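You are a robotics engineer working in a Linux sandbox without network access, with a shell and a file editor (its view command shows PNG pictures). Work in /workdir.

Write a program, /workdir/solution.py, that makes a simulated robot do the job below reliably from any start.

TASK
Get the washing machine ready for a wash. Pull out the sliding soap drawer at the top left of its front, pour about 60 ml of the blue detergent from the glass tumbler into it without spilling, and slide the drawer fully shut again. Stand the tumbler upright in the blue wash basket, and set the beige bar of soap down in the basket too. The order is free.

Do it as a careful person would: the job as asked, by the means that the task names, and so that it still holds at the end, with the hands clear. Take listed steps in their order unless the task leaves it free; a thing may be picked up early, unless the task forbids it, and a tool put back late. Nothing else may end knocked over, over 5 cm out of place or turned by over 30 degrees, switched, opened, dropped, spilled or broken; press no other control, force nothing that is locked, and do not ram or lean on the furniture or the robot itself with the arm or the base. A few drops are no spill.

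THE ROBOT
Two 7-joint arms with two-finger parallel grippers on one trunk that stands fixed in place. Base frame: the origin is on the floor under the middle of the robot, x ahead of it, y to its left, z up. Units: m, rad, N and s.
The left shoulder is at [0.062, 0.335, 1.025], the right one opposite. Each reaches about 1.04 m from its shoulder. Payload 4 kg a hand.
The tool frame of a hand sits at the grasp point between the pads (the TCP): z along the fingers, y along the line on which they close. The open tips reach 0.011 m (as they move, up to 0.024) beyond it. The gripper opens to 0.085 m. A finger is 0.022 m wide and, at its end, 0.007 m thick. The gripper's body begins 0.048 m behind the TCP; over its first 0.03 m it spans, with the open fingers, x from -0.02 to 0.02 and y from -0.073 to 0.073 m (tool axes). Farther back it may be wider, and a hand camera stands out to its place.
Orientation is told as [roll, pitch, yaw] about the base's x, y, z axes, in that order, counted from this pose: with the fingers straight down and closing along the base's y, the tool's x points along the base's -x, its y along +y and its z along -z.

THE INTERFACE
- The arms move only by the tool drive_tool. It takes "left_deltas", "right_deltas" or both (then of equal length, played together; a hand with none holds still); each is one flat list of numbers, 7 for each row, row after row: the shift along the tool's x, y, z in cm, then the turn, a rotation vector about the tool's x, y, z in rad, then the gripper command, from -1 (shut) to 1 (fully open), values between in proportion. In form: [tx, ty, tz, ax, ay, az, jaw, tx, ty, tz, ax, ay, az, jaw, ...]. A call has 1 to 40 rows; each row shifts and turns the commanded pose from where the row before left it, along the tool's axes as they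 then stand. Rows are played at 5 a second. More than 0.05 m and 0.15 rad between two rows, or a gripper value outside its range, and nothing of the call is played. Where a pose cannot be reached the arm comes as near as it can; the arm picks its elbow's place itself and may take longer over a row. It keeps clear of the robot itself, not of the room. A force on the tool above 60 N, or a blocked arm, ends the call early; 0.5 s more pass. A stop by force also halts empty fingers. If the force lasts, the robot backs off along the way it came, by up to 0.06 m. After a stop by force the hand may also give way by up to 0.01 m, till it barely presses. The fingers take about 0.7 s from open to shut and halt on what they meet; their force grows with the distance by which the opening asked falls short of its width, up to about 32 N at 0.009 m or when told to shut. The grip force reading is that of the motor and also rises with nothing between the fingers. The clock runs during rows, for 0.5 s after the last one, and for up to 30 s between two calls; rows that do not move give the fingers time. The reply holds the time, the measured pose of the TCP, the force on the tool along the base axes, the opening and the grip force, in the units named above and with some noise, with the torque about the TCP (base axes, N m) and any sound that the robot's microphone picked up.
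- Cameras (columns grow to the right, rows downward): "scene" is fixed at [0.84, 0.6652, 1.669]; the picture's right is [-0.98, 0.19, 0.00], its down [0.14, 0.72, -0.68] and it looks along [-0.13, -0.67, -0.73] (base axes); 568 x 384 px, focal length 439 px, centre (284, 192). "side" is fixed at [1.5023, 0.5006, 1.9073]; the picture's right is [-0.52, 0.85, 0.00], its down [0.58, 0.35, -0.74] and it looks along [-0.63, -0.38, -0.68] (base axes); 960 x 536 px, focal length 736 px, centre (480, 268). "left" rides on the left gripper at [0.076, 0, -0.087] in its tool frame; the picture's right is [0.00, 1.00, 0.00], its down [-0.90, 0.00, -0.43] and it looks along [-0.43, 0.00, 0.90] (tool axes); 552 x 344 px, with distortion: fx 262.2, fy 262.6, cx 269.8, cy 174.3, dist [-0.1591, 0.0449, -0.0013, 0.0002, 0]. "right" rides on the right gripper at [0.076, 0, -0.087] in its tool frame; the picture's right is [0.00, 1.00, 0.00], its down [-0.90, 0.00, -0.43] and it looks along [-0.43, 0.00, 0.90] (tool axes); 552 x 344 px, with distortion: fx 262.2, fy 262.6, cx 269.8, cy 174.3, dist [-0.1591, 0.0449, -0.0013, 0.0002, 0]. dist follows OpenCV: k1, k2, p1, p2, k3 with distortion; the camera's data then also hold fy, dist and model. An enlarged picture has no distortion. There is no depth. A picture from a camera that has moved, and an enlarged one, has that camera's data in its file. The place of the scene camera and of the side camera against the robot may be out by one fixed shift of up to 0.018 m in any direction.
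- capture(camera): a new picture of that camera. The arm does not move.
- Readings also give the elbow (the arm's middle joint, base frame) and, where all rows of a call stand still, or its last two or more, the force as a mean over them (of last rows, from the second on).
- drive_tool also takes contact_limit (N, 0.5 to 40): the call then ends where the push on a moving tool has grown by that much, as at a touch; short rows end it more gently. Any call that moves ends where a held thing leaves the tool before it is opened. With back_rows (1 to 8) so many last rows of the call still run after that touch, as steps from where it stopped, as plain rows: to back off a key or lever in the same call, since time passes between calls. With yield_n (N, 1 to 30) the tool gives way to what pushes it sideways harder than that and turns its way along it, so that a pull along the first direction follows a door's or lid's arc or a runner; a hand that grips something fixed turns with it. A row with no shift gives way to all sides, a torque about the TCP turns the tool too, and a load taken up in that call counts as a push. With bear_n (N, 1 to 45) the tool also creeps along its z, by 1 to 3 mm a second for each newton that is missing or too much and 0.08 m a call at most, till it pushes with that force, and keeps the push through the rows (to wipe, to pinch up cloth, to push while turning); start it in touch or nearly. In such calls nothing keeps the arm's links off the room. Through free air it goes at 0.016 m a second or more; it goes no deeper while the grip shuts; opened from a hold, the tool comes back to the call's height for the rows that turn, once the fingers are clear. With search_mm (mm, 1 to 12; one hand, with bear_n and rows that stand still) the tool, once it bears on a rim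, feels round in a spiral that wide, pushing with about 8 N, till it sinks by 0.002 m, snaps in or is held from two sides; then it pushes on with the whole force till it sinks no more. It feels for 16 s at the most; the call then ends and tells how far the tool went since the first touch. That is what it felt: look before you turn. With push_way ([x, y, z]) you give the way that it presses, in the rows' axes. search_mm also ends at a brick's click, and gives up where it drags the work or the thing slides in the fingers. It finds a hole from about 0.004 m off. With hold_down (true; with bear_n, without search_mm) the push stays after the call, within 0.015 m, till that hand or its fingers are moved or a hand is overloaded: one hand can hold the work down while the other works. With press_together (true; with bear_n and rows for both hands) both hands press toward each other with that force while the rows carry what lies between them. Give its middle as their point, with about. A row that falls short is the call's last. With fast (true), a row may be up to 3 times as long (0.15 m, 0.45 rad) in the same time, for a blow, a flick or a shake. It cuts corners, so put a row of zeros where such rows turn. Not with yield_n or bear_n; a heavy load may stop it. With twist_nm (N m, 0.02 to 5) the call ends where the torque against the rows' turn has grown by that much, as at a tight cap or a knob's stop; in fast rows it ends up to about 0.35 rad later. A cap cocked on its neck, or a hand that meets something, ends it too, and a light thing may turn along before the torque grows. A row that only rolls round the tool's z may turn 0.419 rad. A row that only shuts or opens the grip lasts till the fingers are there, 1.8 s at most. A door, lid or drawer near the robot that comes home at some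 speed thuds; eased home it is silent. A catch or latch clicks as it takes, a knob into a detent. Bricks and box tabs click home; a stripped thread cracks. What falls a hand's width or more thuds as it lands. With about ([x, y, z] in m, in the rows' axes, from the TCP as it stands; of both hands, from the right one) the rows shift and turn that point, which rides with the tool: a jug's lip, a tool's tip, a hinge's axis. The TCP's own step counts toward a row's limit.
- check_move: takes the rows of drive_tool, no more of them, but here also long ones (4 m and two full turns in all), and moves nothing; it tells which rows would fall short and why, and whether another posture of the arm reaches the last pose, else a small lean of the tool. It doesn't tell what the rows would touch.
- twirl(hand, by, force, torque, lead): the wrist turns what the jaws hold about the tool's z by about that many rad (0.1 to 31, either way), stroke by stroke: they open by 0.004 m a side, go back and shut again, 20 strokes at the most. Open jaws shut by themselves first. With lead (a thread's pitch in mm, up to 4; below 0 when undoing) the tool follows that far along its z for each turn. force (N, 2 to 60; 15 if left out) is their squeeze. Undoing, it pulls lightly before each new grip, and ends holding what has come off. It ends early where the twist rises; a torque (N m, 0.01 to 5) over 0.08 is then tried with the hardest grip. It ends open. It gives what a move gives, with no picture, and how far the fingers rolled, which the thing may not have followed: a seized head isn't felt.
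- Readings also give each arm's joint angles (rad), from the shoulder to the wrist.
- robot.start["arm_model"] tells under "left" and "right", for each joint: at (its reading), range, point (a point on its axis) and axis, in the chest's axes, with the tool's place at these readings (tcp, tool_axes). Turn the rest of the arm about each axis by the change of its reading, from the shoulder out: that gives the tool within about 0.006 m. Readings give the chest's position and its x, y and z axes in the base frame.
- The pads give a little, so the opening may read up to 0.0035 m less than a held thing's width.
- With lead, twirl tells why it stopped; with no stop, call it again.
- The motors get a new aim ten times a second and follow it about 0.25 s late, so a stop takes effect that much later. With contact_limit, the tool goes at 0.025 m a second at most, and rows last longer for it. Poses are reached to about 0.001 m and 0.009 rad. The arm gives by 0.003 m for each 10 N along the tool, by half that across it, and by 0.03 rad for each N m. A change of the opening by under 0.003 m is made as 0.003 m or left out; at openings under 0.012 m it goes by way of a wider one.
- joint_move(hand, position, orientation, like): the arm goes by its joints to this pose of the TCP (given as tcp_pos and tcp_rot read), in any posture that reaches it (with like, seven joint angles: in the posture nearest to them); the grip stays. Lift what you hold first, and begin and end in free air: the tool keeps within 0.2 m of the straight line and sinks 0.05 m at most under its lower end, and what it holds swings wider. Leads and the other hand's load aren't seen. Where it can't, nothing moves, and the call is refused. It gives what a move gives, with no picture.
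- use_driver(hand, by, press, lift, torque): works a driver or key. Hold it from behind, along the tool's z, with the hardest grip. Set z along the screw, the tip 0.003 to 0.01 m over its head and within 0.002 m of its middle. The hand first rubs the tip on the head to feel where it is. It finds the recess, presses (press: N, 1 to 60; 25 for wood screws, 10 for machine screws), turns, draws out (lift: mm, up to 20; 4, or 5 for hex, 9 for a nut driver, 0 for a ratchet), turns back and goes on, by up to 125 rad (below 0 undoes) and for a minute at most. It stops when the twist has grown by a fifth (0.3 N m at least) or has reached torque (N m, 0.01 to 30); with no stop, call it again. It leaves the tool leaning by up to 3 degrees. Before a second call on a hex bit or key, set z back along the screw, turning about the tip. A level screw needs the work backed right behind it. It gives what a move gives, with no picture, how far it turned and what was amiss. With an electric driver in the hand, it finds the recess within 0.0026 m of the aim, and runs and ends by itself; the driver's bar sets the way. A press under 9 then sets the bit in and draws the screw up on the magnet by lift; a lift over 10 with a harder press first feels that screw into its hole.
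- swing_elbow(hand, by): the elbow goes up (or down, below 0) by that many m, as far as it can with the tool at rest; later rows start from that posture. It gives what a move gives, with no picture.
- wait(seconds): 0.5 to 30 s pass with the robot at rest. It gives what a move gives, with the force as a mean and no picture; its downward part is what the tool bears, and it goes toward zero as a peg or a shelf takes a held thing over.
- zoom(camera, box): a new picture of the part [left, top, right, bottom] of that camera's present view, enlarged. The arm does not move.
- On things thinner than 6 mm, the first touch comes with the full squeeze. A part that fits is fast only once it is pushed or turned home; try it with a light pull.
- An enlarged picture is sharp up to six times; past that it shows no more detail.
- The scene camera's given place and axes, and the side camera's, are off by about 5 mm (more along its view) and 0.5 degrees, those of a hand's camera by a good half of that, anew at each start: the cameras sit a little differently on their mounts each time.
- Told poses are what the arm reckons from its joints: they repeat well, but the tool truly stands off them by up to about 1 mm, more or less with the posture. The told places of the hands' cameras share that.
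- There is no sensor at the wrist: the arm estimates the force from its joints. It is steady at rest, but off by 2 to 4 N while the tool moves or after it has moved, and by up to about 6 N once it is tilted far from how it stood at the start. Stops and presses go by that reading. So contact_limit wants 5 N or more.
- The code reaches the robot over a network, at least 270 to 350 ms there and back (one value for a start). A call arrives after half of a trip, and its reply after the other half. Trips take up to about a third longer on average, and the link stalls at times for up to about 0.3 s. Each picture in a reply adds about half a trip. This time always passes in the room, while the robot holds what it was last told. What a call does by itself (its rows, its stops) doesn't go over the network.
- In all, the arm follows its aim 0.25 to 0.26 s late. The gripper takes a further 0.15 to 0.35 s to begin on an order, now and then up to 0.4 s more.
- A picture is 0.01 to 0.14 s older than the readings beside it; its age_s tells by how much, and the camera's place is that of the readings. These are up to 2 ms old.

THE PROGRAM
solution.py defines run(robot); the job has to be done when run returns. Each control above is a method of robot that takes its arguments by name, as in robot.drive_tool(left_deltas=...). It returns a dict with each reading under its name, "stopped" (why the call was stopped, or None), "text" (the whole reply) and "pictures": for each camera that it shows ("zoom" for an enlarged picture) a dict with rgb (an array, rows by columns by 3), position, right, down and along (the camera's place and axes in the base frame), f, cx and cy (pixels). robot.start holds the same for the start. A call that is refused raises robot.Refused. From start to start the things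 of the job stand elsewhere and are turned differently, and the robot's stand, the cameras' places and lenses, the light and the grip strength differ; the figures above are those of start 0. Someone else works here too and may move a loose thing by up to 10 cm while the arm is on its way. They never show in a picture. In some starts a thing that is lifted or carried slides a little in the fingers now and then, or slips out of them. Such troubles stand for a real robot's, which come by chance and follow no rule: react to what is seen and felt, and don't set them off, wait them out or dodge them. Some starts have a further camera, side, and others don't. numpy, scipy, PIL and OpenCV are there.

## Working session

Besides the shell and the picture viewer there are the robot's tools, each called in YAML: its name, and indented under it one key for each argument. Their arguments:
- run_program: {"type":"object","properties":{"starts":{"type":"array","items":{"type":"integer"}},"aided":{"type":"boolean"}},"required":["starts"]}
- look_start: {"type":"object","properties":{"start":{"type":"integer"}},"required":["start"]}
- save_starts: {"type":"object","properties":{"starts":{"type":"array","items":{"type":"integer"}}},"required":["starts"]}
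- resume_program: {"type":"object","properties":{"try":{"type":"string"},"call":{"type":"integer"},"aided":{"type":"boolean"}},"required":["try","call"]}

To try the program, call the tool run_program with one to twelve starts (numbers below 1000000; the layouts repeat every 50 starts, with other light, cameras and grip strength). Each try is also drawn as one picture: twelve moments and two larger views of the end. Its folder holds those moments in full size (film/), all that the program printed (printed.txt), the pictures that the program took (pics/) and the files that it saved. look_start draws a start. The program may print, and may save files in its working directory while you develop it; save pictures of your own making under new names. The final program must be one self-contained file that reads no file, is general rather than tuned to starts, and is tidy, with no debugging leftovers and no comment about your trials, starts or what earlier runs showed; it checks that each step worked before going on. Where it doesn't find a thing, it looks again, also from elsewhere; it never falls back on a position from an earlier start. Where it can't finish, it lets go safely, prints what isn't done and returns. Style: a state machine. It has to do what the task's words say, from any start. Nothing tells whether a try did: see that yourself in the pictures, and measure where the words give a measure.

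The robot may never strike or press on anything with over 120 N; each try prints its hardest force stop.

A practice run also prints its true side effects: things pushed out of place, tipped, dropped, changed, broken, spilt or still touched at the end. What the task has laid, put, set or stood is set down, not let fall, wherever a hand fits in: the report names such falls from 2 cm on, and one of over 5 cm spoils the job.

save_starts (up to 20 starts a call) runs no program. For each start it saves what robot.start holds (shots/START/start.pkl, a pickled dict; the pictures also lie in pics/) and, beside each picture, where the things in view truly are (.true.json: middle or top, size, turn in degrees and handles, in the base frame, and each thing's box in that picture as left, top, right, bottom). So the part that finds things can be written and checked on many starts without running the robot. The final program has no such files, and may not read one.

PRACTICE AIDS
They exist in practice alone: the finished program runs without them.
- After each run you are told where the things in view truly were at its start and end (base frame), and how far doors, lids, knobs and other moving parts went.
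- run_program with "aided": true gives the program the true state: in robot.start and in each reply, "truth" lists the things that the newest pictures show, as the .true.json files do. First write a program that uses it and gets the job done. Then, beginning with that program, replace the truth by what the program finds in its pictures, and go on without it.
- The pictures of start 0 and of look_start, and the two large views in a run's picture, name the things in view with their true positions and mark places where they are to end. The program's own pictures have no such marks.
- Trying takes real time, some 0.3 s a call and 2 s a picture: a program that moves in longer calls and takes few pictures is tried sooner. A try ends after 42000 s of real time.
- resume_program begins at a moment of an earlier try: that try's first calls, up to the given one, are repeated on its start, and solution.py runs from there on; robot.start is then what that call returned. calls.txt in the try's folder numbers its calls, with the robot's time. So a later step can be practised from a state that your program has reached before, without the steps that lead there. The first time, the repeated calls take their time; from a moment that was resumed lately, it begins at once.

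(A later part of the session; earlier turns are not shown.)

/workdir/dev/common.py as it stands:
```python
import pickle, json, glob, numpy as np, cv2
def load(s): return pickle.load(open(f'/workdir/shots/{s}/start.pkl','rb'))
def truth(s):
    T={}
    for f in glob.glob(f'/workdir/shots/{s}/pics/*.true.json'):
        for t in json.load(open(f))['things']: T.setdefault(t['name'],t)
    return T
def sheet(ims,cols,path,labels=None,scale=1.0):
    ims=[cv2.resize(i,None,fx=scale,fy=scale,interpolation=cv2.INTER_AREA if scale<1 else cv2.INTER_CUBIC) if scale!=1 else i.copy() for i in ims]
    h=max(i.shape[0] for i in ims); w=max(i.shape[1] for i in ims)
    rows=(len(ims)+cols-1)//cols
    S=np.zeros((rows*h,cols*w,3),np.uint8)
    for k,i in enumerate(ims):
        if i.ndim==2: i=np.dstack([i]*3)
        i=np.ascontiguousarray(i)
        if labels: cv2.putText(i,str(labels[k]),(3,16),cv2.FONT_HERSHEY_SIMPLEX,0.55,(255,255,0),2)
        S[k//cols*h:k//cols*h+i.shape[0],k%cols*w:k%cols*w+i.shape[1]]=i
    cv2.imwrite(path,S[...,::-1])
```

```bash
cd /workdir; cat src/p1_arm.py
```

```text
# --------------------------------------------------------------------------- arms and room

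class Arm:
    """Kinematics of one arm, for batches of postures."""

    def __init__(self, model, chest):
        self.at = np.array(model["at"])
        self.low, self.high = np.array(model["range"]).T
        self.points = np.array(model["point"]) + chest
        self.axes = unit(np.array(model["axis"]))
        self.tool = shift(*(np.array(model["tcp"]) + chest))
        self.tool[:3, :3] = Rotation.from_matrix(np.array(model["tool_axes"]).T).as_matrix()
        tool, points, axes = self.forward(np.zeros((1, 7)))
        self.signs = np.sign(axes[0].sum(1))
        self.straight_tool = tool[0, :3, :3]
        self.shoulder = np.array([*points[0, 0, :2], points[0, 1, 2]])
        self.upper, self.fore = np.diff(points[0, [1, 3, 5], 2])

    def forward(self, q):
        """Tool poses, and a point and the axis of every joint."""
        rot, offset = np.tile(np.eye(3), (len(q), 1, 1)), np.zeros((len(q), 3))
        points, axes = [], []
        for point, axis, angle in zip(self.points, self.axes, (q - self.at).T[..., None, None]):
            points.append(rot @ point + offset)
            axes.append(rot @ axis)
            k = np.cross(np.eye(3), axis)
            rot = rot @ (np.eye(3) + np.sin(angle) * k + (1 - np.cos(angle)) * (k @ k))
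            offset = points[-1] - rot @ point
        moved = shift(*offset.T)
        moved[:, :3, :3] = rot
        return moved @ self.tool, np.stack(points, 1), np.stack(axes, 1)

    def pursue(self, q, target, rounds):
        """Least joint motion towards the target poses, which is how the arm itself moves."""
        for _ in range(rounds):
            tool, points, axes = self.forward(q)
            jac = np.concatenate([np.cross(axes, place_of(tool)[:, None] - points), 0.3 * axes], 2)
            spin = np.cross(tool[:, :3, :3], target[..., :3, :3], axis=-2).sum(-1) / 2
            miss = np.concatenate([place_of(target) - place_of(tool), 0.3 * spin], 1)
            gram = jac.transpose(0, 2, 1) @ jac + 2e-5 * np.eye(6)
            q = q + np.clip((jac @ np.linalg.solve(gram, miss[..., None]))[..., 0], -0.4, 0.4)
        return q

    def stretch(self, poses):
        """Distance from the shoulder to the wrist."""
        return norm(place_of(poses) - WRIST_TO_TCP * poses[..., :3, 2] - self.shoulder)

    def postures(self, poses, swivel, flip):
        """Joint angles for poses, the elbow swung from its top place, the wrist either way."""
        line = place_of(poses) - WRIST_TO_TCP * poses[:, :3, 2] - self.shoulder
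        span = np.clip(norm(line), 0.2, self.upper + self.fore - 1e-3)
        side = unit(np.cross([0, 0, 1.0], line))
        out = (np.cos(swivel)[:, None] * np.cross(unit(line), side) + np.sin(swivel)[:, None] * side)
        cos = (self.upper ** 2 + span ** 2 - self.fore ** 2) / (2 * self.upper * span)
        upper = cos[:, None] * unit(line) + np.sqrt(1 - cos ** 2)[:, None] * out
        hinge = np.cross(out, unit(line))
        elbow = np.stack([np.cross(hinge, upper), hinge, upper], -1)
        bend = np.arccos((span ** 2 - self.upper ** 2 - self.fore ** 2) / (2 * self.upper * self.fore))
        forearm = elbow @ turn("y", bend)[:, :3, :3]
        wrist = forearm.transpose(0, 2, 1) @ poses[:, :3, :3] @ self.straight_tool.T

        def angles(rot, sign):
            return [np.arctan2(sign * rot[:, 1, 2], sign * rot[:, 0, 2]),
                    sign * np.arccos(np.clip(rot[:, 2, 2], -1, 1)),
                    np.arctan2(sign * rot[:, 2, 1], -sign * rot[:, 2, 0])]

        ahead = np.where((upper * line)[:, :2].sum(1) >= 0, 1, -1)
        q = np.stack(angles(elbow, ahead) + [bend] + angles(wrist, flip), 1) * self.signs
        return self.pursue(q, poses, 4)

    def joint_room(self, q):
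        return np.minimum(q - self.low, self.high - q).min(-1)

    @staticmethod
    def links(points):
        """Middles of spheres along the upper arm and the forearm."""
        shoulder, elbow, wrist = (points[..., i, None, :] for i in (1, 3, 5))
        upper = shoulder + (elbow - shoulder) * np.array([[0.52], [0.68], [0.84], [1.0]])
        return np.concatenate([upper, elbow + (wrist - elbow) * np.arange(1, 6)[:, None] / 6], -2)


def tip_reach(gap):
    """How far the finger tips stand out beyond the TCP."""
    return 0.024 - 0.013 * (gap / FULL_GAP) ** 2.6


def hand_spheres(gap, held_gap=None):
    """The hand as spheres in the tool frame: x, y, z, radius, wanted clearance."""
    tip = tip_reach(gap if held_gap is None else held_gap)
    spheres = [(0, 0, -0.31, 0.052, 0.04), (0, 0, -0.27, 0.044, 0.03), (0, 0, -0.09, 0.03, 0.02),
               (-0.043, 0, -0.091, 0.02, 0.02), (-0.043, 0, -0.109, 0.02, 0.02),
               (0.08, 0, -0.097, 0.024, 0.02)]
    spheres += [(0, 0, z, 0.039, 0.02) for z in np.linspace(-0.24, -0.12, 6)]
    for s in (-1, 1):
        spheres += [(0.055, s * 0.026, -0.148, 0.026, 0.02), (0, s * 0.015, -0.07, 0.024, 0.02),
                    (0, s * (0.038 + 0.22 * gap), -0.078, 0.021, 0.02),
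                    (0, s * (gap / 2 + 0.014), tip - 0.055, 0.021, 0.015),
                    (0, s * (gap / 2 + 0.005), tip - 0.026, 0.013, 0.01)]
        spheres += [(x, s * (gap / 2 + 0.004), tip - 0.006, 0.0075, 0.008) for x in (-0.005, 0.005)]
    return np.array(spheres)


def box_distance(points, low, high):
    out = np.maximum(np.subtract(low, points), points - high)
    return norm(np.maximum(out, 0)) + np.minimum(out.max(-1), 0)


class World:
    """What is known of the room and the things, and how far points are from them."""

    # Keep-out boxes (low corner, high corner) in the machine's frame.
    ROOM = [((TOP_X[0], TOP_Y[0], 0), (TOP_X[1], TOP_Y[1], TOP)),       # the machine
            ((-0.008, -0.215, 0.75), (0.03, -0.16, 0.805)),             # its dial
            ((-0.035, -0.43, 0), (0.03, 0.05, 0.675)),                  # its door
            ((0.58, -2, 0), (2, 2, 3)),                                 # the wall
            ((0.27, -2, 1.39), (1, 0.02, 3)),                           # the wall cupboard
            ((0.22, 0.22, 0.85), (1, 2, 3)),                            # heater and taps
            ((-0.03, 0.16, 0), (1, 2, 0.89)),                           # the sink
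            ((0.03, -2, 0), (1, -0.5, 0.85)),                           # the side table
            ((0.08, -2, 0), (1, -0.74, 1.05))]                          # what stands on it
    # The robot's own beam, column, mast and arm bases, and all behind it, in the base frame.
    BODY = [((-0.11, -0.5, 0.65), (0.175, 0.5, 0.75)), ((-0.12, -0.12, 0), (0.12, 0.12, 0.7)),
            ((-0.1, -0.04, 0), (-0.02, 0.04, 2)), ((-2, -2, 0), (-0.2, 2, 3)),
            ((0.01, 0.275, 0), (0.11, 0.385, 1.07)), ((0.01, -0.385, 0), (0.11, -0.275, 1.07))]

    def __init__(self):
        self.machine = self.basket = self.soap = self.glass = None
        self.soap_size = SOAP
        self.drawer_out = 0.0

    def basket_distance(self, points):
        local = apply(inv(self.basket), points)
        up = np.clip(local[..., 2:] / BASKET_HEIGHT, 0, 1)
        half = np.add(BASKET_BASE, up * np.subtract(BASKET_RIM, BASKET_BASE)) - 0.005
        out = np.abs(local[..., :2]) - half + BASKET_CORNER
        wall = norm(np.maximum(out, 0)) + np.minimum(out.max(-1), 0) - BASKET_CORNER
        wall_distance = np.hypot(wall, np.maximum(local[..., 2] - BASKET_HEIGHT + 0.004, 0)) - 0.005
        return wall_distance, wall

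    def things_distance(self, points, skip=()):
        near = np.full(points.shape[:-1], 1.0)
        if self.basket is not None:
            near = np.minimum(near, self.basket_distance(points)[0])
        if self.soap is not None and "soap" not in skip:
            x, y, z = self.soap_size
            local = apply(inv(self.soap), points)
            near = np.minimum(near, box_distance(local, (-x / 2, -y / 2, 0), (x / 2, y / 2, z)))
        if self.glass is not None and "glass" not in skip:
            local = points - place_of(self.glass)
            out = np.stack([norm(local[..., :2]) - GLASS_RADII[1], local[..., 2] - GLASS_HEIGHT], -1)
            near = np.minimum(near, norm(np.maximum(out, 0)) + np.minimum(out.max(-1), 0))
        return near

    def distance(self, points, skip=()):
        room = list(self.ROOM)
        if "drawer" not in skip:
            room += [((TOP_X[0] - self.drawer_out, -0.107, 0.725), (0.03, 0.107, DRAWER_TOP)),
                     ((-self.drawer_out, -0.063, 0.74), (0.03, 0.063, 0.767))]
        near = self.things_distance(points, skip).ravel()
        flat = points.reshape(-1, 3)
        for boxes, local in ((room, apply(inv(self.machine), flat)), (self.BODY, flat)):
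            for low, high in boxes:
                close = np.flatnonzero(((local > np.subtract(low, 0.12)) & (local < np.add(high, 0.12))).all(1))
                near[close] = np.minimum(near[close], box_distance(local[close], low, high))
        return near.reshape(points.shape[:-1])


# --------------------------------------------------------------------------- moving

class Mover:
    """Plans motions of the arms within their joints' ranges and clear of the room, and plays them."""

    DOWN = np.diag([-1.0, 1.0, -1.0])       # the tool's axes at orientation [0, 0, 0]
    LINK_RADIUS = 0.058

    def __init__(self, robot, world):
        self.robot, self.world, self.reading = robot, world, robot.start
        chest = np.array(robot.start["chest position"])
        self.arms = {hand: Arm(robot.start["arm_model"][hand], chest) for hand in HANDS}
        self.aim = {hand: self.pose(hand) for hand in HANDS}
        self.jaw = {hand: 1.0 for hand in HANDS}
        self.rest = {}      # the posture in which each arm waits while the other works
        self.random = np.random.default_rng(0)

    def pose(self, hand):
        pose = shift(*self.reading[hand + "_tcp_pos"])
        pose[:3, :3] = Rotation.from_euler("xyz", self.reading[hand + "_tcp_rot"]).as_matrix() @ self.DOWN
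        return pose

    def joints(self, hand):
        return np.array(self.reading[hand + "_joint angles"])

    def gap(self, hand):
        return self.reading[hand + "_finger_gap"]

    def force(self, hand):
        return np.array(self.reading[hand + "_contact_force"])

    # ---- costs: infinite where a motion is not possible, near zero where it has room to spare

    @staticmethod
    def crowding(clear, wanted):
        """Cost of the clearances (n, steps, spheres)."""
        least = clear.min(1)
        cost = shortfall(least, wanted)
        return np.where((least < 0.2 * wanted).any(1), np.inf, 3 * cost.max(1) + 0.3 * cost.sum(1))

    def other_arm_distance(self, hand, points):
        other = HANDS[hand == "left"]
        tool, joints, _ = self.arms[other].forward(self.rest.get(other, self.joints(other))[None])
        near = np.full(points.shape[:-1], 1.0)
        for a, b, radius in ((joints[0, 1], joints[0, 3], 0.07), (joints[0, 3], joints[0, 5], 0.07),
                             (joints[0, 5], place_of(tool[0]), 0.1)):
            share = np.clip((points - a) @ (b - a) / ((b - a) @ (b - a)), 0, 1)
            near = np.minimum(near, norm(points - a - share[..., None] * (b - a)) - radius)
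        return near

    def hand_cost(self, poses, spheres, skip=()):
        points = apply(poses, spheres[:, :3])
        return self.crowding(self.world.distance(points, skip) - spheres[:, 3], spheres[:, 4])

    def reach_cost(self, hand, poses):
        arm = self.arms[hand]
        stretch = arm.stretch(poses)
        spare = arm.upper + arm.fore - stretch.max(1)
        cost = 3 * shortfall(spare, 0.04) + 2 * shortfall(stretch.min(1) - 0.25, 0.1)
        return np.where((spare < 0.003) | (stretch.min(1) < 0.26), np.inf, cost)

    def posture_cost(self, hand, q, spheres):
        """Cost of sequences of postures (n, steps, 7), and their tool poses."""
        arm = self.arms[hand]
        tool, joints, _ = arm.forward(q.reshape(-1, 7))
        tool = tool.reshape(q.shape[:2] + (4, 4))
        links = arm.links(joints).reshape(q.shape[:2] + (-1, 3))
        clear = np.minimum(self.world.distance(links), self.other_arm_distance(hand, links))
        cost = self.crowding(clear - self.LINK_RADIUS, 0.05)
        cost += self.crowding(self.other_arm_distance(hand, apply(tool, spheres[:, :3])) - spheres[:, 3], 0.06)
        room = arm.joint_room(q).min(1)
        return np.where(room < 0.08, np.inf, cost + 4 * shortfall(room, 0.45)), tool

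    # ---- planning

    def plan(self, keys, cost, spheres, hands=HANDS, skip=(), from_here=False, load=None):
        """The best of the options keys (n, k, 4, 4): which hand, which option, which first posture.

        from_here: the hand goes on from where it is; else it may first travel to any posture.
        load: the spheres of a held thing, in the tool frame.
        """
        cost = np.broadcast_to(cost, len(keys))
        ranked = []
        for hand in hands:
            total = cost + self.reach_cost(hand, keys)
            fit = np.flatnonzero(np.isfinite(total))
            fit = fit[np.argsort(total[fit])[:2500]]
            if len(fit):
                total[fit] += self.hand_cost(keys[fit], spheres, skip)
                ranked += [(total[i], hand, i) for i in fit if np.isfinite(total[i])]
        ranked.sort()
        batch = 150 if from_here else 20
        found = []
        for first in range(0, min(len(ranked), 12 * batch), batch):
            if found and min(f[0] for f in found) < ranked[first][0] + 0.15 + first / batch * 0.15:
                break
            for hand in hands:
                picks = np.array([i for _, h, i in ranked[first:first + batch] if h == hand], int)
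                if len(picks):
                    found += self.rehearse(hand, keys, picks, cost, spheres, skip, from_here, load)
        for total, hand, index, q in sorted(found, key=lambda f: f[0])[:15]:
            way = None if from_here else self.way_to(hand, q)
            if from_here or way is not None:
                return SimpleNamespace(hand=hand, index=index, keys=keys[index], way=way, cost=total)
        raise Trouble("no clear way for the arm")

    def rehearse(self, hand, keys, picks, cost, spheres, skip, from_here, load):
        """Follow the picked options as the arm would; gives (cost, hand, option, first posture)."""
        arm, keys = self.arms[hand], keys[picks]
        if from_here:
            keys = np.concatenate([np.broadcast_to(self.aim[hand], keys[:, :1].shape), keys], 1)
        path = [keys[:, :1]]
        for a, b in zip(keys.swapaxes(0, 1), keys.swapaxes(0, 1)[1:]):
            far, angle = apart(a, b)
            steps = int(max(far.max() / 0.025, angle.max() / 0.12)) + 1
            path.append(blend(a, b, np.arange(1, steps + 1) / steps))
        path = np.concatenate(path, 1)
        ahead = path[:, 1:] if from_here else path
        base = cost[picks] + self.hand_cost(ahead, spheres, skip) + self.reach_cost(hand, ahead)
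        if load is not None:
            clear = self.world.things_distance(apply(ahead, load[:, :3]), skip) - load[:, 3]
            base += self.crowding(clear, load[:, 4])
        usable = np.flatnonzero(np.isfinite(base))
        if not len(usable):
            return []
        if from_here:
            which, q = usable, np.tile(self.joints(hand), (len(usable), 1))
        else:
            o = options(which=usable, swivel=np.arange(-75, 76, 25) * DEG, flip=(1, -1))
            which, q = o.which, arm.postures(path[o.which, 0], o.swivel, o.flip)
        postures = []
        for targets in path[which].swapaxes(0, 1):
            q = arm.pursue(q, targets, 2)
            postures.append(q)
        postures = np.stack(postures, 1)
        total, tool = self.posture_cost(hand, postures[:, 1:] if from_here else postures, spheres)
        far, angle = apart(tool, ahead[which])
        total += base[which] + np.where((far + 0.3 * angle).max(1) > 0.004, np.inf, 0)
        if path.shape[1] > 1:
            far, angle = apart(path[which, 1:], path[which, :-1])
            haste = np.abs(np.diff(postures, axis=1)).max(2) / (far / 0.3 + angle + 0.02)
            total += 0.1 * np.clip(haste.max(1) - 2, 0, None) ** 2
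        if not from_here:
            change = np.abs(postures[:, 0] - self.joints(hand))
            total += 0.03 * change.sum(1) + 0.15 * o.swivel ** 2
        return [(t, hand, picks[w], p[0]) for t, w, p in zip(total, which, postures) if np.isfinite(t)]

    def way_to(self, hand, goal):
        """Postures to pass on the way to a goal posture, or None."""
        arm, start = self.arms[hand], self.joints(hand)
        spheres = hand_spheres(FULL_GAP)
        spheres[:, 4] += 0.02
        shares = np.linspace(0, 1, 21)[1:, None]
        for count, spread in ((1, 0.0), (120, 0.35), (300, 0.7)):
            vias = (start + goal) / 2 + spread * self.random.standard_normal((count, 1, 7))
            vias = np.clip(vias, arm.low + 0.2, arm.high - 0.2) if spread else vias
            q = np.concatenate([start + (vias - start) * shares, vias + (goal - vias) * shares], 1)
            q = np.clip(q, arm.low + 0.1, arm.high - 0.1)
            cost, tool = self.posture_cost(hand, q, spheres)
            clear = self.world.distance(apply(tool, spheres[:, :3])) - spheres[:, 3]
            from_ends = np.minimum(apart(tool, self.pose(hand))[0], apart(tool, tool[:, -1:])[0])
            needed = np.minimum(0.002 + 0.3 * from_ends, 0.04)
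            cost = np.where((clear.min(2) < needed).any(1), np.inf, cost)
            cost += 0.2 * np.abs(np.diff(q, axis=1)).sum((1, 2))
            if np.isfinite(cost.min()):
                return [vias[cost.argmin(), 0], goal] if spread else [goal]
        return None

    # ---- acting

    def travel(self, hand, way):
        """Go by the joints, in hops so short that the tool keeps near their straight lines."""
        arm = self.arms[hand]
        for goal in way:
            start = self.joints(hand)
            postures = start + (goal - start) * np.linspace(0, 1, 25)[:, None]
            tools = arm.forward(postures)[0]
            first = 0
            while first < 24:
                for last in range(24, first, -1):
                    line = np.linspace(place_of(tools[first]), place_of(tools[last]), last - first + 1)
                    if norm(line - place_of(tools[first:last + 1])).max() < 0.04:
                        break
                self.hop(hand, tools[last], postures[last])
                first = last

    def hop(self, hand, pose, posture):
        rot = pose[:3, :3] @ self.DOWN
        yaw = np.arctan2(rot[1, 0], rot[0, 0])
        rest = turn("z", -yaw)[:3, :3] @ rot
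        angles = [np.arctan2(-rest[1, 2], rest[1, 1]), np.arctan2(-rest[2, 0], rest[0, 0]), yaw]
        try:
            self.reading = self.robot.joint_move(hand=hand, position=place_of(pose).tolist(),
                                                 orientation=[float(a) for a in angles],
                                                 like=posture.tolist())
        except self.robot.Refused as refusal:
            raise Trouble(f"a move by the joints was refused ({refusal})")
        self.aim[hand] = pose
        self.settle(hand)
        if self.reading["stopped"]:
            raise Trouble(self.reading["stopped"])

    def settle(self, hand):
        """Take the measured pose for the commanded one where the two have parted."""
        far, angle = apart(self.aim[hand], self.pose(hand))
        if self.reading["stopped"] or far > 0.002 or angle > 0.014:
            self.aim[hand] = self.pose(hand)
        return far, angle

    def drive(self, hand, keys, speed=0.12, spin=0.5, **feel):
        """Go straight through key poses, easing in and out.  Gives whether a touch ended the move."""
        poses = [self.aim[hand]]
        for key in np.reshape(keys, (-1, 4, 4)):
            far, angle = apart(poses[-1], key)
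            steps = int(max(far / speed, angle / spin) / ROW_S) + 1
            poses += list(blend(poses[-1], key, np.arange(1, steps + 1) / steps))
        while len(poses) > 1:
            part, poses = poses[:39], poses[min(38, len(poses) - 1):]
            part.insert(1, blend(part[0], part[1], [0.35])[0])
            part.insert(-1, blend(part[-2], part[-1], [0.65])[0])
            steps = inv(np.array(part[:-1])) @ np.array(part[1:])
            rows = np.column_stack([100 * place_of(steps), rotvec(steps[:, :3, :3]),
                                    np.full(len(steps), self.jaw[hand])])
            self.reading = self.robot.drive_tool(**{hand + "_deltas": rows.ravel().tolist()}, **feel)
            self.aim[hand] = part[-1]
            far, angle = self.settle(hand)
            stopped = self.reading["stopped"]
            if stopped and "contact_limit" in feel and "as much as was asked" in stopped:
                return True
            if stopped:
                raise Trouble(stopped)
            if far > 0.012 or angle > 0.07:
                raise Trouble("the arm fell short of its aim")
        return False

    def set_gap(self, hand, gap):
        """Open or shut the fingers; gives the opening that they reach."""
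        self.jaw[hand] = float(np.clip(2 * gap / FULL_GAP - 1, -1, 1))
        self.reading = self.robot.drive_tool(**{hand + "_deltas": [0.0] * 6 + [self.jaw[hand]]})
        return self.gap(hand)

    def wait(self, seconds):
        self.reading = self.robot.wait(seconds=seconds)
```

```bash
cd /workdir; cat src/p3_ways.py; cat src/p2_vision.py; cat dev/plantest.py
```

```text
# --------------------------------------------------------------------------- detergent

def inner_radius(height):
    return np.interp(height, (0, GLASS_HEIGHT), GLASS_RADII) - GLASS_WALL


def volume_ml(level):
    """What the upright tumbler holds up to a level over its foot."""
    heights = np.linspace(GLASS_FLOOR, level, 100)
    return 1e6 * np.trapezoid(np.pi * inner_radius(heights) ** 2, heights)


def retained_ml(tilt, head=LIP_HEAD):
    """What stays in the tumbler at a tilt, standing `head` over the lip."""
    heights = np.linspace(GLASS_FLOOR, GLASS_HEIGHT, 200)
    radius = inner_radius(heights)
    shore = radius[-1] - (GLASS_HEIGHT - heights) / np.tan(tilt) - head / np.sin(tilt)
    cut = np.clip(shore / radius, -1, 1)
    return 1e6 * np.trapezoid(radius ** 2 * (np.arccos(cut) - cut * np.sqrt(1 - cut ** 2)), heights)


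def tilt_to_keep(ml, head=LIP_HEAD):
    low, high = 5 * DEG, 100 * DEG
    ml = np.clip(ml, retained_ml(high, head) + 0.01, retained_ml(low, head) - 0.01)
    return brentq(lambda tilt: retained_ml(tilt, head) - ml, low, high)


# --------------------------------------------------------------------------- ways of doing the steps

def glass_spheres():
    return np.array([(0, 0, 0.01, 0.028, 0.02), (0, 0, 0.045, 0.03, 0.02), (0, 0, 0.08, 0.033, 0.02)])


def soap_spheres(size):
    return np.array([(sx * (size[0] / 2 - 0.008), sy * (size[1] / 2 - 0.008), z, 0.01, 0.02)
                     for sx in (-1, 0, 1) for sy in (-1, 1) for z in (0.008, size[2] - 0.008)])


def carried(spheres, in_hand):
    """A thing's spheres in the tool frame, given the thing's pose there."""
    return np.column_stack([apply(in_hand, spheres[:, :3]), spheres[:, 3:]])


def glass_grip(dip):
    """The tool in the tumbler's frame: the steeper the fingers, the nearer the rim."""
    height = np.interp(dip, np.array([25, 35, 45]) * DEG, (0.052, 0.068, 0.073))
    return shift(z=height) @ pointing(0.0, dip) @ shift(z=-0.005)


def soap_grip(size, dip, rear):
    """The tool in the soap's frame, `rear` behind its middle."""
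    return shift(-rear, 0, size[2] - 0.010) @ pointing(0.0, dip)


def handle_grip(skew, camera_side):
    """Level fingers that close up and down, skewed against the drawer's run, at the handle's height."""
    return shift(z=HANDLE_Z) @ pointing(skew, 0.0) @ turn("z", camera_side * np.pi / 2)


def tips_ahead(skew, gap):
    """How far the finger tips stand ahead of the TCP along the drawer's run."""
    return tip_reach(gap) * np.cos(skew) + 0.011 * np.abs(np.sin(skew))


class Ways:
    """The possible ways of each step, as key poses of the tool with a cost for each."""

    def __init__(self, mover, world):
        self.mover, self.world = mover, world

    def headings(self, step, spread=100):
        return yaw_of(self.world.machine) + np.arange(-spread, spread + 1, step) * DEG

    def rest(self, hand):
        """Poses beside the shoulder, away from the work."""
        shoulder = self.mover.arms[hand].shoulder
        o = options(heading=np.sign(shoulder[1]) * np.arange(0, 101, 10) * DEG, out=(0.3, 0.38), z=(1.2, 1.3))
        poses = planar(*shoulder[:2], o.heading, o.z) @ shift(o.out) @ pointing(0.0, 70 * DEG)
        work = apply(self.world.machine, [(-0.2, 0, 0), (0.1, -0.35, 0), (0.35, -0.2, 0)])
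        away = norm(place_of(poses)[:, None, :2] - work[:, :2]).min(1)
        return sequence(poses), 5 * shortfall(away, 0.7)

    def views(self, points, distances, elevations, camera):
        """Poses that show the points to the hand's camera; `camera` is its place in the tool frame."""
        o = options(heading=self.headings(15, 120), distance=distances,
                    elevation=np.array(elevations) * DEG, lean=np.array([5, 15, 25]) * DEG)
        eye = planar(*points.mean(0)[:2], o.heading, points.mean(0)[2]) @ turn("y", o.elevation) @ shift(-o.distance)
        poses = shift(*place_of(eye).T) @ pointing(o.heading, o.elevation - o.lean) @ shift(*-place_of(camera))
        local = apply(inv(poses @ camera), points)
        hidden = 1 - in_plain_view(local[..., 0] / local[..., 2], local[..., 1] / local[..., 2]).mean(1)
        order = (o.distance != distances[0]) + 1.0 * (o.elevation != elevations[0] * DEG)
        return sequence(poses), 8 * hidden + 0.3 * order, place_of(eye)

    # ---- basket

    def basket_options(self, grips, grip_cost, thing, hand_shape, hands, skip):
        """Where a thing can stand in the basket, held by any of `grips` (tool poses in its frame).

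        Gives arrays: the thing's pose, the grip's number, the cost, and the cost without the reach.
        """
        o = options(x=np.arange(-7, 8) * 0.015, y=np.arange(-5, 6) * 0.014, heading=self.headings(10))
        spots = place_of(self.world.basket @ shift(o.x, o.y, BASKET_FLOOR))
        poses = planar(spots[:, 0], spots[:, 1], o.heading, spots[:, 2])
        clear = self.world.things_distance(apply(poses, thing[:, :3]), skip) - thing[:, 3]
        room = self.mover.crowding(clear[:, None], thing[:, 4])
        aslant = {hand: 0.3 * wrap(o.heading - bearing(self.mover.arms[hand].shoulder, spots)) ** 2
                  for hand in hands}
        found = []
        for number, grip in enumerate(grips):
            if found and min(f[2] for f in found) < grip_cost[number] - 0.5:
                continue
            tools = sequence(poses @ grip)
            reach = np.min([self.mover.reach_cost(hand, tools) + aslant[hand] for hand in hands], 0)
            cost = room + reach + grip_cost[number]
            fit = np.flatnonzero(np.isfinite(cost))
            if len(fit):
                cost[fit] += self.mover.hand_cost(tools[fit], hand_shape, skip)
                found += [(poses[i], number, cost[i], cost[i] - reach[i]) for i in fit if np.isfinite(cost[i])]
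        if not found:
            raise Trouble("no place in the basket is within reach")
        return [np.array(column) for column in zip(*found)]

    @staticmethod
    def best_of_each(groups, cost, count):
        order = np.argsort(cost)
        return np.concatenate([order[groups[order] == g][:count] for g in np.unique(groups)])

    @staticmethod
    def over_basket(thing, tool, back):
        """The tool pose from which a thing goes down to its place, drawn `back` from it."""
        rise = BASKET_HEIGHT - BASKET_FLOOR + 0.025
        return shift(-back * thing[..., 0, 0], -back * thing[..., 1, 0], rise) @ tool

    def glass_options(self, hands=HANDS, grips=None):
        dips = np.array([55, 45, 38, 32, 27, 65]) * DEG
        grips = glass_grip(dips) if grips is None else grips
        shape = hand_spheres(FULL_GAP, 0.06)
        return grips, self.basket_options(grips, np.zeros(len(grips)), glass_spheres(), shape, hands, ("glass",))

    def glass_room(self, soap_poses):
        """For each pose of the soap in the basket, the cost of the best place that it leaves the tumbler."""
        soap, self.world.soap = self.world.soap, None
        try:
            poses, _, cost, _ = self.glass_options()[1]
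        finally:
            self.world.soap = soap
        order = np.argsort(cost)
        spots, first = np.unique(place_of(poses[order]).round(4), axis=0, return_index=True)
        half = np.array(self.world.soap_size) / 2
        clear = box_distance(apply(inv(soap_poses), spots), -half, half) - GLASS_RADII[1]
        return np.where(clear < 0.008, 9, cost[order][first] + 3 * shortfall(clear, 0.035)).min(1)

    def soap_options(self, grips, grip_cost, hands):
        """Ways to lay the soap down: flat or, where the reach asks for it, front edge first."""
        size = self.world.soap_size
        o = options(nose=np.array([0, 8, 15]) * DEG, grip=np.arange(len(grips)))
        tipped = shift(size[0] / 2) @ turn("y", o.nose) @ shift(-size[0] / 2) @ grips[o.grip]
        shape = hand_spheres(size[1] + 0.02, size[1])
        poses, which, cost, own = self.basket_options(
            tipped, grip_cost[o.grip] + 9 * o.nose, soap_spheres(size), shape, hands, ("soap",))
        left = self.glass_room(poses)
        best = self.best_of_each(which, cost + left, max(12, 300 // len(np.unique(which))))
        return poses[best], poses[best] @ tipped[which[best]], o.grip[which[best]], (own + left)[best]

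    def soap_move(self):
        """Keys: stand off, near, grip, lifted, over the basket, down."""
        size = self.world.soap_size
        g = options(dip=np.array([45, 55, 38, 65, 75, 32]) * DEG, rear=(0.0, size[0] / 2 - 0.022))
        grips = soap_grip(size, g.dip, g.rear)
        poses, down, grip, cost = self.soap_options(grips, 15 * g.rear, HANDS)
        o = options(spot=np.arange(len(poses)), end=(0.0, np.pi), back=(0.0, 0.04))
        take = self.world.soap @ turn("z", o.end) @ grips[grip[o.spot]]
        over = self.over_basket(poses[o.spot], down[o.spot], o.back)
        swing = np.abs(wrap(yaw_of(self.world.soap) + o.end - yaw_of(poses[o.spot])))
        keys = sequence(shift(z=0.04) @ take @ shift(z=-0.11), take @ shift(z=-0.07), take,
                        shift(z=BASKET_HEIGHT + 0.025) @ take, over, down[o.spot])
        return keys, cost[o.spot] + 0.1 * swing ** 2 + 3 * o.back

    def soap_drop_off(self, hand, grip):
        """Keys: over the basket, down."""
        poses, down, _, cost = self.soap_options(grip[None], np.zeros(1), (hand,))
        o = options(spot=np.arange(len(poses)), back=(0.0, 0.04))
        return sequence(self.over_basket(poses[o.spot], down[o.spot], o.back), down[o.spot]), cost[o.spot] + 3 * o.back

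    def glass_move(self):
        """Keys: stand off, near, grip, lifted, over the basket, down."""
        grips, (poses, which, cost, own) = self.glass_options()
        best = self.best_of_each(which, cost, 8)
        o = options(spot=best, heading=self.headings(15, 105), back=(0.0, 0.04))
        take = self.world.glass @ turn("z", o.heading) @ grips[which[o.spot]]
        down = poses[o.spot] @ grips[which[o.spot]]
        keys = sequence(shift(z=0.03) @ take @ shift(z=-0.12), take @ shift(z=-0.08), take,
                        shift(z=BASKET_HEIGHT + 0.025) @ take, self.over_basket(poses[o.spot], down, o.back), down)
        return keys, own[o.spot] + 0.3 * wrap(o.heading - yaw_of(poses[o.spot])) ** 2 + 3 * o.back

    def glass_drop_off(self, hand, grip):
        """Keys: over the basket, down."""
        poses, which, cost, own = self.glass_options((hand,), grip[None])[1]
        o = options(spot=self.best_of_each(which, cost, 200), back=(0.0, 0.04))
        down = poses[o.spot] @ grip
        return sequence(self.over_basket(poses[o.spot], down, o.back), down), own[o.spot] + 3 * o.back

    # ---- drawer

    def drawer_pull(self):
        """Keys: high, before the handle, grip, pulled, off, high."""
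        o = options(skew=np.arange(-60, 61, 12) * DEG, side=(1, -1), out=(0.17, 0.15, 0.13))
        grip = handle_grip(o.skew, o.side)
        x = TOP_X[0] - 0.004 - tips_ahead(o.skew, HANDLE_HEIGHT)
        keys = [shift(x - 0.09, 0, 0.2), shift(x - 0.05), shift(x), shift(x - o.out),
                shift(x - o.out - 0.04), shift(x - o.out - 0.04, 0, 0.2)]
        cost = 0.5 * o.skew ** 2 + 40 * (0.17 - o.out)
        return sequence(*(self.world.machine @ key @ grip for key in keys)), cost, o

    def drawer_push(self):
        """Keys: high, before the open handle, shut, off, high."""
        o = options(skew=np.arange(-60, 61, 12) * DEG, side=(1, -1))
        grip = handle_grip(o.skew, o.side)
        x, out = -tips_ahead(o.skew, 0.0), self.world.drawer_out
        keys = [shift(x - out - 0.02, 0, 0.2), shift(x - out - 0.02), shift(x), shift(x - 0.04),
                shift(x - 0.07, 0, 0.2)]
        return sequence(*(self.world.machine @ key @ grip for key in keys)), 0.5 * o.skew ** 2, o

    # ---- pouring

    def pouring(self, heading, azimuth, tilt):
        """The tumbler tilted over the main compartment, its lip `azimuth` round from its heading."""
        x = (DRAWER_BOX_X - self.world.drawer_out + TOP_X[0]) / 2
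        target = place_of(self.world.machine @ shift(x, MAIN_COMPARTMENT_Y))
        z = DRAWER_TOP + 0.02 + GLASS_HEIGHT * np.cos(tilt) + 0.03 * np.clip(1 - tilt / (30 * DEG), 0, 1)
        return (planar(*target[:2], heading + azimuth, z) @ shift(-0.006) @ turn("y", tilt)
                @ shift(-GLASS_RADII[1], 0, -GLASS_HEIGHT) @ turn("z", -azimuth))

    def pour_keys(self, o, grip, tilt):
        along_drawer = wrap(o.heading + o.azimuth - yaw_of(self.world.machine))
        cost = np.where(np.abs(along_drawer) > 76 * DEG, np.inf, 0.4 * along_drawer ** 2 + o.azimuth ** 2)
        return [self.pouring(o.heading, o.azimuth, t) @ grip for t in np.linspace(0, tilt + 5 * DEG, 5)], cost

    def pour_move(self, tilt):
        """Keys: stand off, near, grip, lifted, then from upright over the drawer to beyond the tilt."""
        o = options(take=self.headings(15, 105), dip=np.array([20, 14, 26]) * DEG,
                    heading=self.headings(15, 105), azimuth=np.array([0, 20, -20, 40, -40, 60, -60]) * DEG)
        grip = glass_grip(o.dip)
        take = self.world.glass @ turn("z", o.take) @ grip
        tilted, cost = self.pour_keys(o, grip, tilt)
        keys = sequence(shift(z=0.05) @ take @ shift(z=-0.12), take @ shift(z=-0.08), take,
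                        shift(z=0.025) @ take, *tilted)
        aslant = np.min([wrap(o.take - bearing(arm.shoulder, place_of(self.world.glass))) ** 2
                         for arm in self.mover.arms.values()], 0)
        return keys, cost + 0.4 * wrap(o.take - o.heading) ** 2 + 0.3 * aslant + 1.5 * np.abs(o.dip - 20 * DEG)

    def pour_from_here(self, hand, grip, tilt):
        """Keys: from upright over the drawer to beyond the tilt."""
        o = options(heading=self.headings(7.5, 105), azimuth=np.arange(-60, 61, 10) * DEG)
        tilted, cost = self.pour_keys(o, grip, tilt)
        swing = wrap(o.heading - yaw_of(self.mover.aim[hand] @ inv(grip)))
        return sequence(*tilted), cost + 0.4 * swing ** 2, o

    def set_aside(self, hand, grip, for_basket):
        """Keys that set a held thing on the machine's top: onto the top, over the spot, down, hand off.

        for_basket: the spot should suit the hand that can best reach into the basket.
        """
        now = self.mover.aim[hand] @ inv(grip)
        here = place_of(inv(self.world.machine) @ now)
        o = options(x=np.arange(0.09, 0.26, 0.025), y=np.arange(-0.41, 0.05, 0.03), heading=self.headings(15, 105))
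        spots = place_of(self.world.machine @ shift(o.x, o.y))
        down = planar(spots[:, 0], spots[:, 1], o.heading, TOP)
        edge = place_of(self.world.machine @ shift(max(here[0], 0.08), np.clip(here[1], -0.42, 0.04)))
        onto = planar(*edge[:2], yaw_of(now), max(here[2], TOP + 0.025))
        cost = 1.5 * norm(spots - edge) + 0.3 * wrap(o.heading - yaw_of(now)) ** 2 + 2 * shortfall(o.x, 0.14)
        cost += 3 * shortfall(self.world.basket_distance(place_of(down) + (0, 0, 0.09))[1], 0.09)
        if for_basket:
            taker = min(HANDS, key=lambda h: norm(self.mover.arms[h].shoulder - place_of(self.world.basket)))
            away = norm((spots - self.mover.arms[taker].shoulder)[:, :2])
            cost += 4 * shortfall(0.9 - away, 0.17) + 4 * shortfall(away - 0.35, 0.2)
        keys = sequence(onto @ grip, shift(z=0.025) @ down @ grip, down @ grip,
                        shift(z=0.04) @ down @ grip @ shift(z=-0.09))
        return keys, cost


def in_plain_view(x, y):
    """Whether directions (image coordinates over the focal length) lie in the picture, beside the fingers."""
    return (np.abs(x) < 0.95) & (y > -0.6) & (y < np.where(np.abs(x) < 0.28, 0.55, 0.15))
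import sys,time
from common import *
exec(''.join(open(f'/workdir/src/{n}.py').read() for n in ('p0_head','p1_arm','p2_vision','p3_ways')))
np.set_printoptions(precision=2,suppress=True,linewidth=200)
def true_world(T,w=None):
    w=w or World()
    d=T['washing machine soap drawer']; a=unit(np.array(d['axis'])); h=np.array(d['handles'][0])-a*d['now']
    w.machine=planar(h[0],h[1],np.arctan2(-a[1],-a[0]))@shift(-.002)
    f=lambda n:planar(*T[n]['centre'][:2],T[n]['yaw']*DEG,TOP)
    w.basket=f('wash basket'); w.soap=f('laundry soap'); w.glass=planar(*T['detergent tumbler']['centre'][:2],0,TOP)
    return w
class Fake:
    def __init__(s,st): s.start=st
def setq(m,h,q):
    m.reading=dict(m.reading); P=m.arms[h].forward(q[None])[0][0]
    m.reading[h+'_joint angles']=list(q); m.reading[h+'_tcp_pos']=list(P[:3,3]); m.reading[h+'_tcp_rot']=Rotation.from_matrix(P[:3,:3]@m.DOWN).as_euler('xyz'); m.aim[h]=P
def follow(m,h,keys):
    q=m.joints(h)[None]
    for k in keys:
        for P in blend(m.aim[h],k,np.linspace(0,1,25)[1:]): q=m.arms[h].pursue(q,P[None],2)
        setq(m,h,q[0])
if __name__=='__main__':
  import warnings; warnings.simplefilter('ignore')
  for s in map(int,sys.argv[1:]):
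    S=load(s); w=true_world(truth(s)); m=Mover(Fake(S),w); W=Ways(m,w); out=[]
    def T(name,fn):
        t=time.time()
        try: p=fn(); out.append(f"{name} {p.hand[0]} {p.cost:.1f}{'v' if p.way and len(p.way)>1 else ''} ({time.time()-t:.0f}s)"); return p
        except Trouble as e: out.append(f'{name} FAIL {e}')
    for h in HANDS:
        p=T('rest',lambda:m.plan(*W.rest(h),hand_spheres(.085),(h,)))
        if p: setq(m,h,p.way[-1]); m.rest[h]=p.way[-1]
    def back():
        for h in HANDS: setq(m,h,m.rest[h])
    def desc(k): 
        z=k[:3,2]; return f"[hd {(np.arctan2(z[1],z[0])-yaw_of(w.machine))/DEG:.0f} dip {-np.arcsin(z[2])/DEG:.0f}]"
    p=T('soap',lambda:m.plan(*W.soap_move(),hand_spheres(.075,.055),skip=('soap',)))
    if p:
        out.append(desc(p.keys[2])+desc(p.keys[-1])); G=inv(w.soap)@p.keys[2]; P=p.keys[-1]@inv(G); w.soap=planar(P[0,3],P[1,3],yaw_of(P),.856)
    body=lambda g:hand_spheres(g)[hand_spheres(g)[:,2]<-.03]
    k,c,o=W.drawer_pull(); p=T('pull',lambda:m.plan(k,c,body(.055),skip=('drawer',)))
    if p: out.append(f"[{o.skew[p.index]/DEG:.0f} {o.out[p.index]}]"); w.drawer_out=o.out[p.index]
    p=T('pour',lambda:m.plan(*W.pour_move(70*DEG),hand_spheres(.085,.06),skip=('glass',)))
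    if p:
        h=p.hand; setq(m,h,p.way[-1]); follow(m,h,p.keys[:4]); grip=turn('z',0)@inv(planar(w.glass[0,3],w.glass[1,3],np.arctan2(p.keys[2][1,2],p.keys[2][0,2]),TOP))@p.keys[2]; w.glass=None
        k,c,o=W.pour_from_here(h,grip,70*DEG); p2=T('here',lambda:m.plan(k,c,hand_spheres(.06),(h,),from_here=True,load=carried(glass_spheres(),inv(grip))))
        if p2: out.append(desc(p.keys[2])+f"[{(o.heading[p2.index]-yaw_of(w.machine))/DEG:.0f} az {o.azimuth[p2.index]/DEG:.0f}]"); follow(m,h,p2.keys[:1])
        p=T('aside',lambda:m.plan(*W.set_aside(h,grip,True),hand_spheres(.085,.06),(h,),from_here=True,load=carried(glass_spheres(),inv(grip))))
        if p: w.glass=shift(*place_of(p.keys[2]@inv(grip))); out.append(str(place_of(inv(w.machine)@w.glass)[:2]))
        back()
    k,c,o=W.drawer_push(); p=T('push',lambda:m.plan(k,c,body(0),skip=('drawer',))); w.drawer_out=0
    if w.glass is not None:
        p=T('glass',lambda:m.plan(*W.glass_move(),hand_spheres(.085,.06),skip=('glass',)))
        if p: out.append(desc(p.keys[2])+desc(p.keys[-1]))
    print(s,' '.join(out),flush=True)
```

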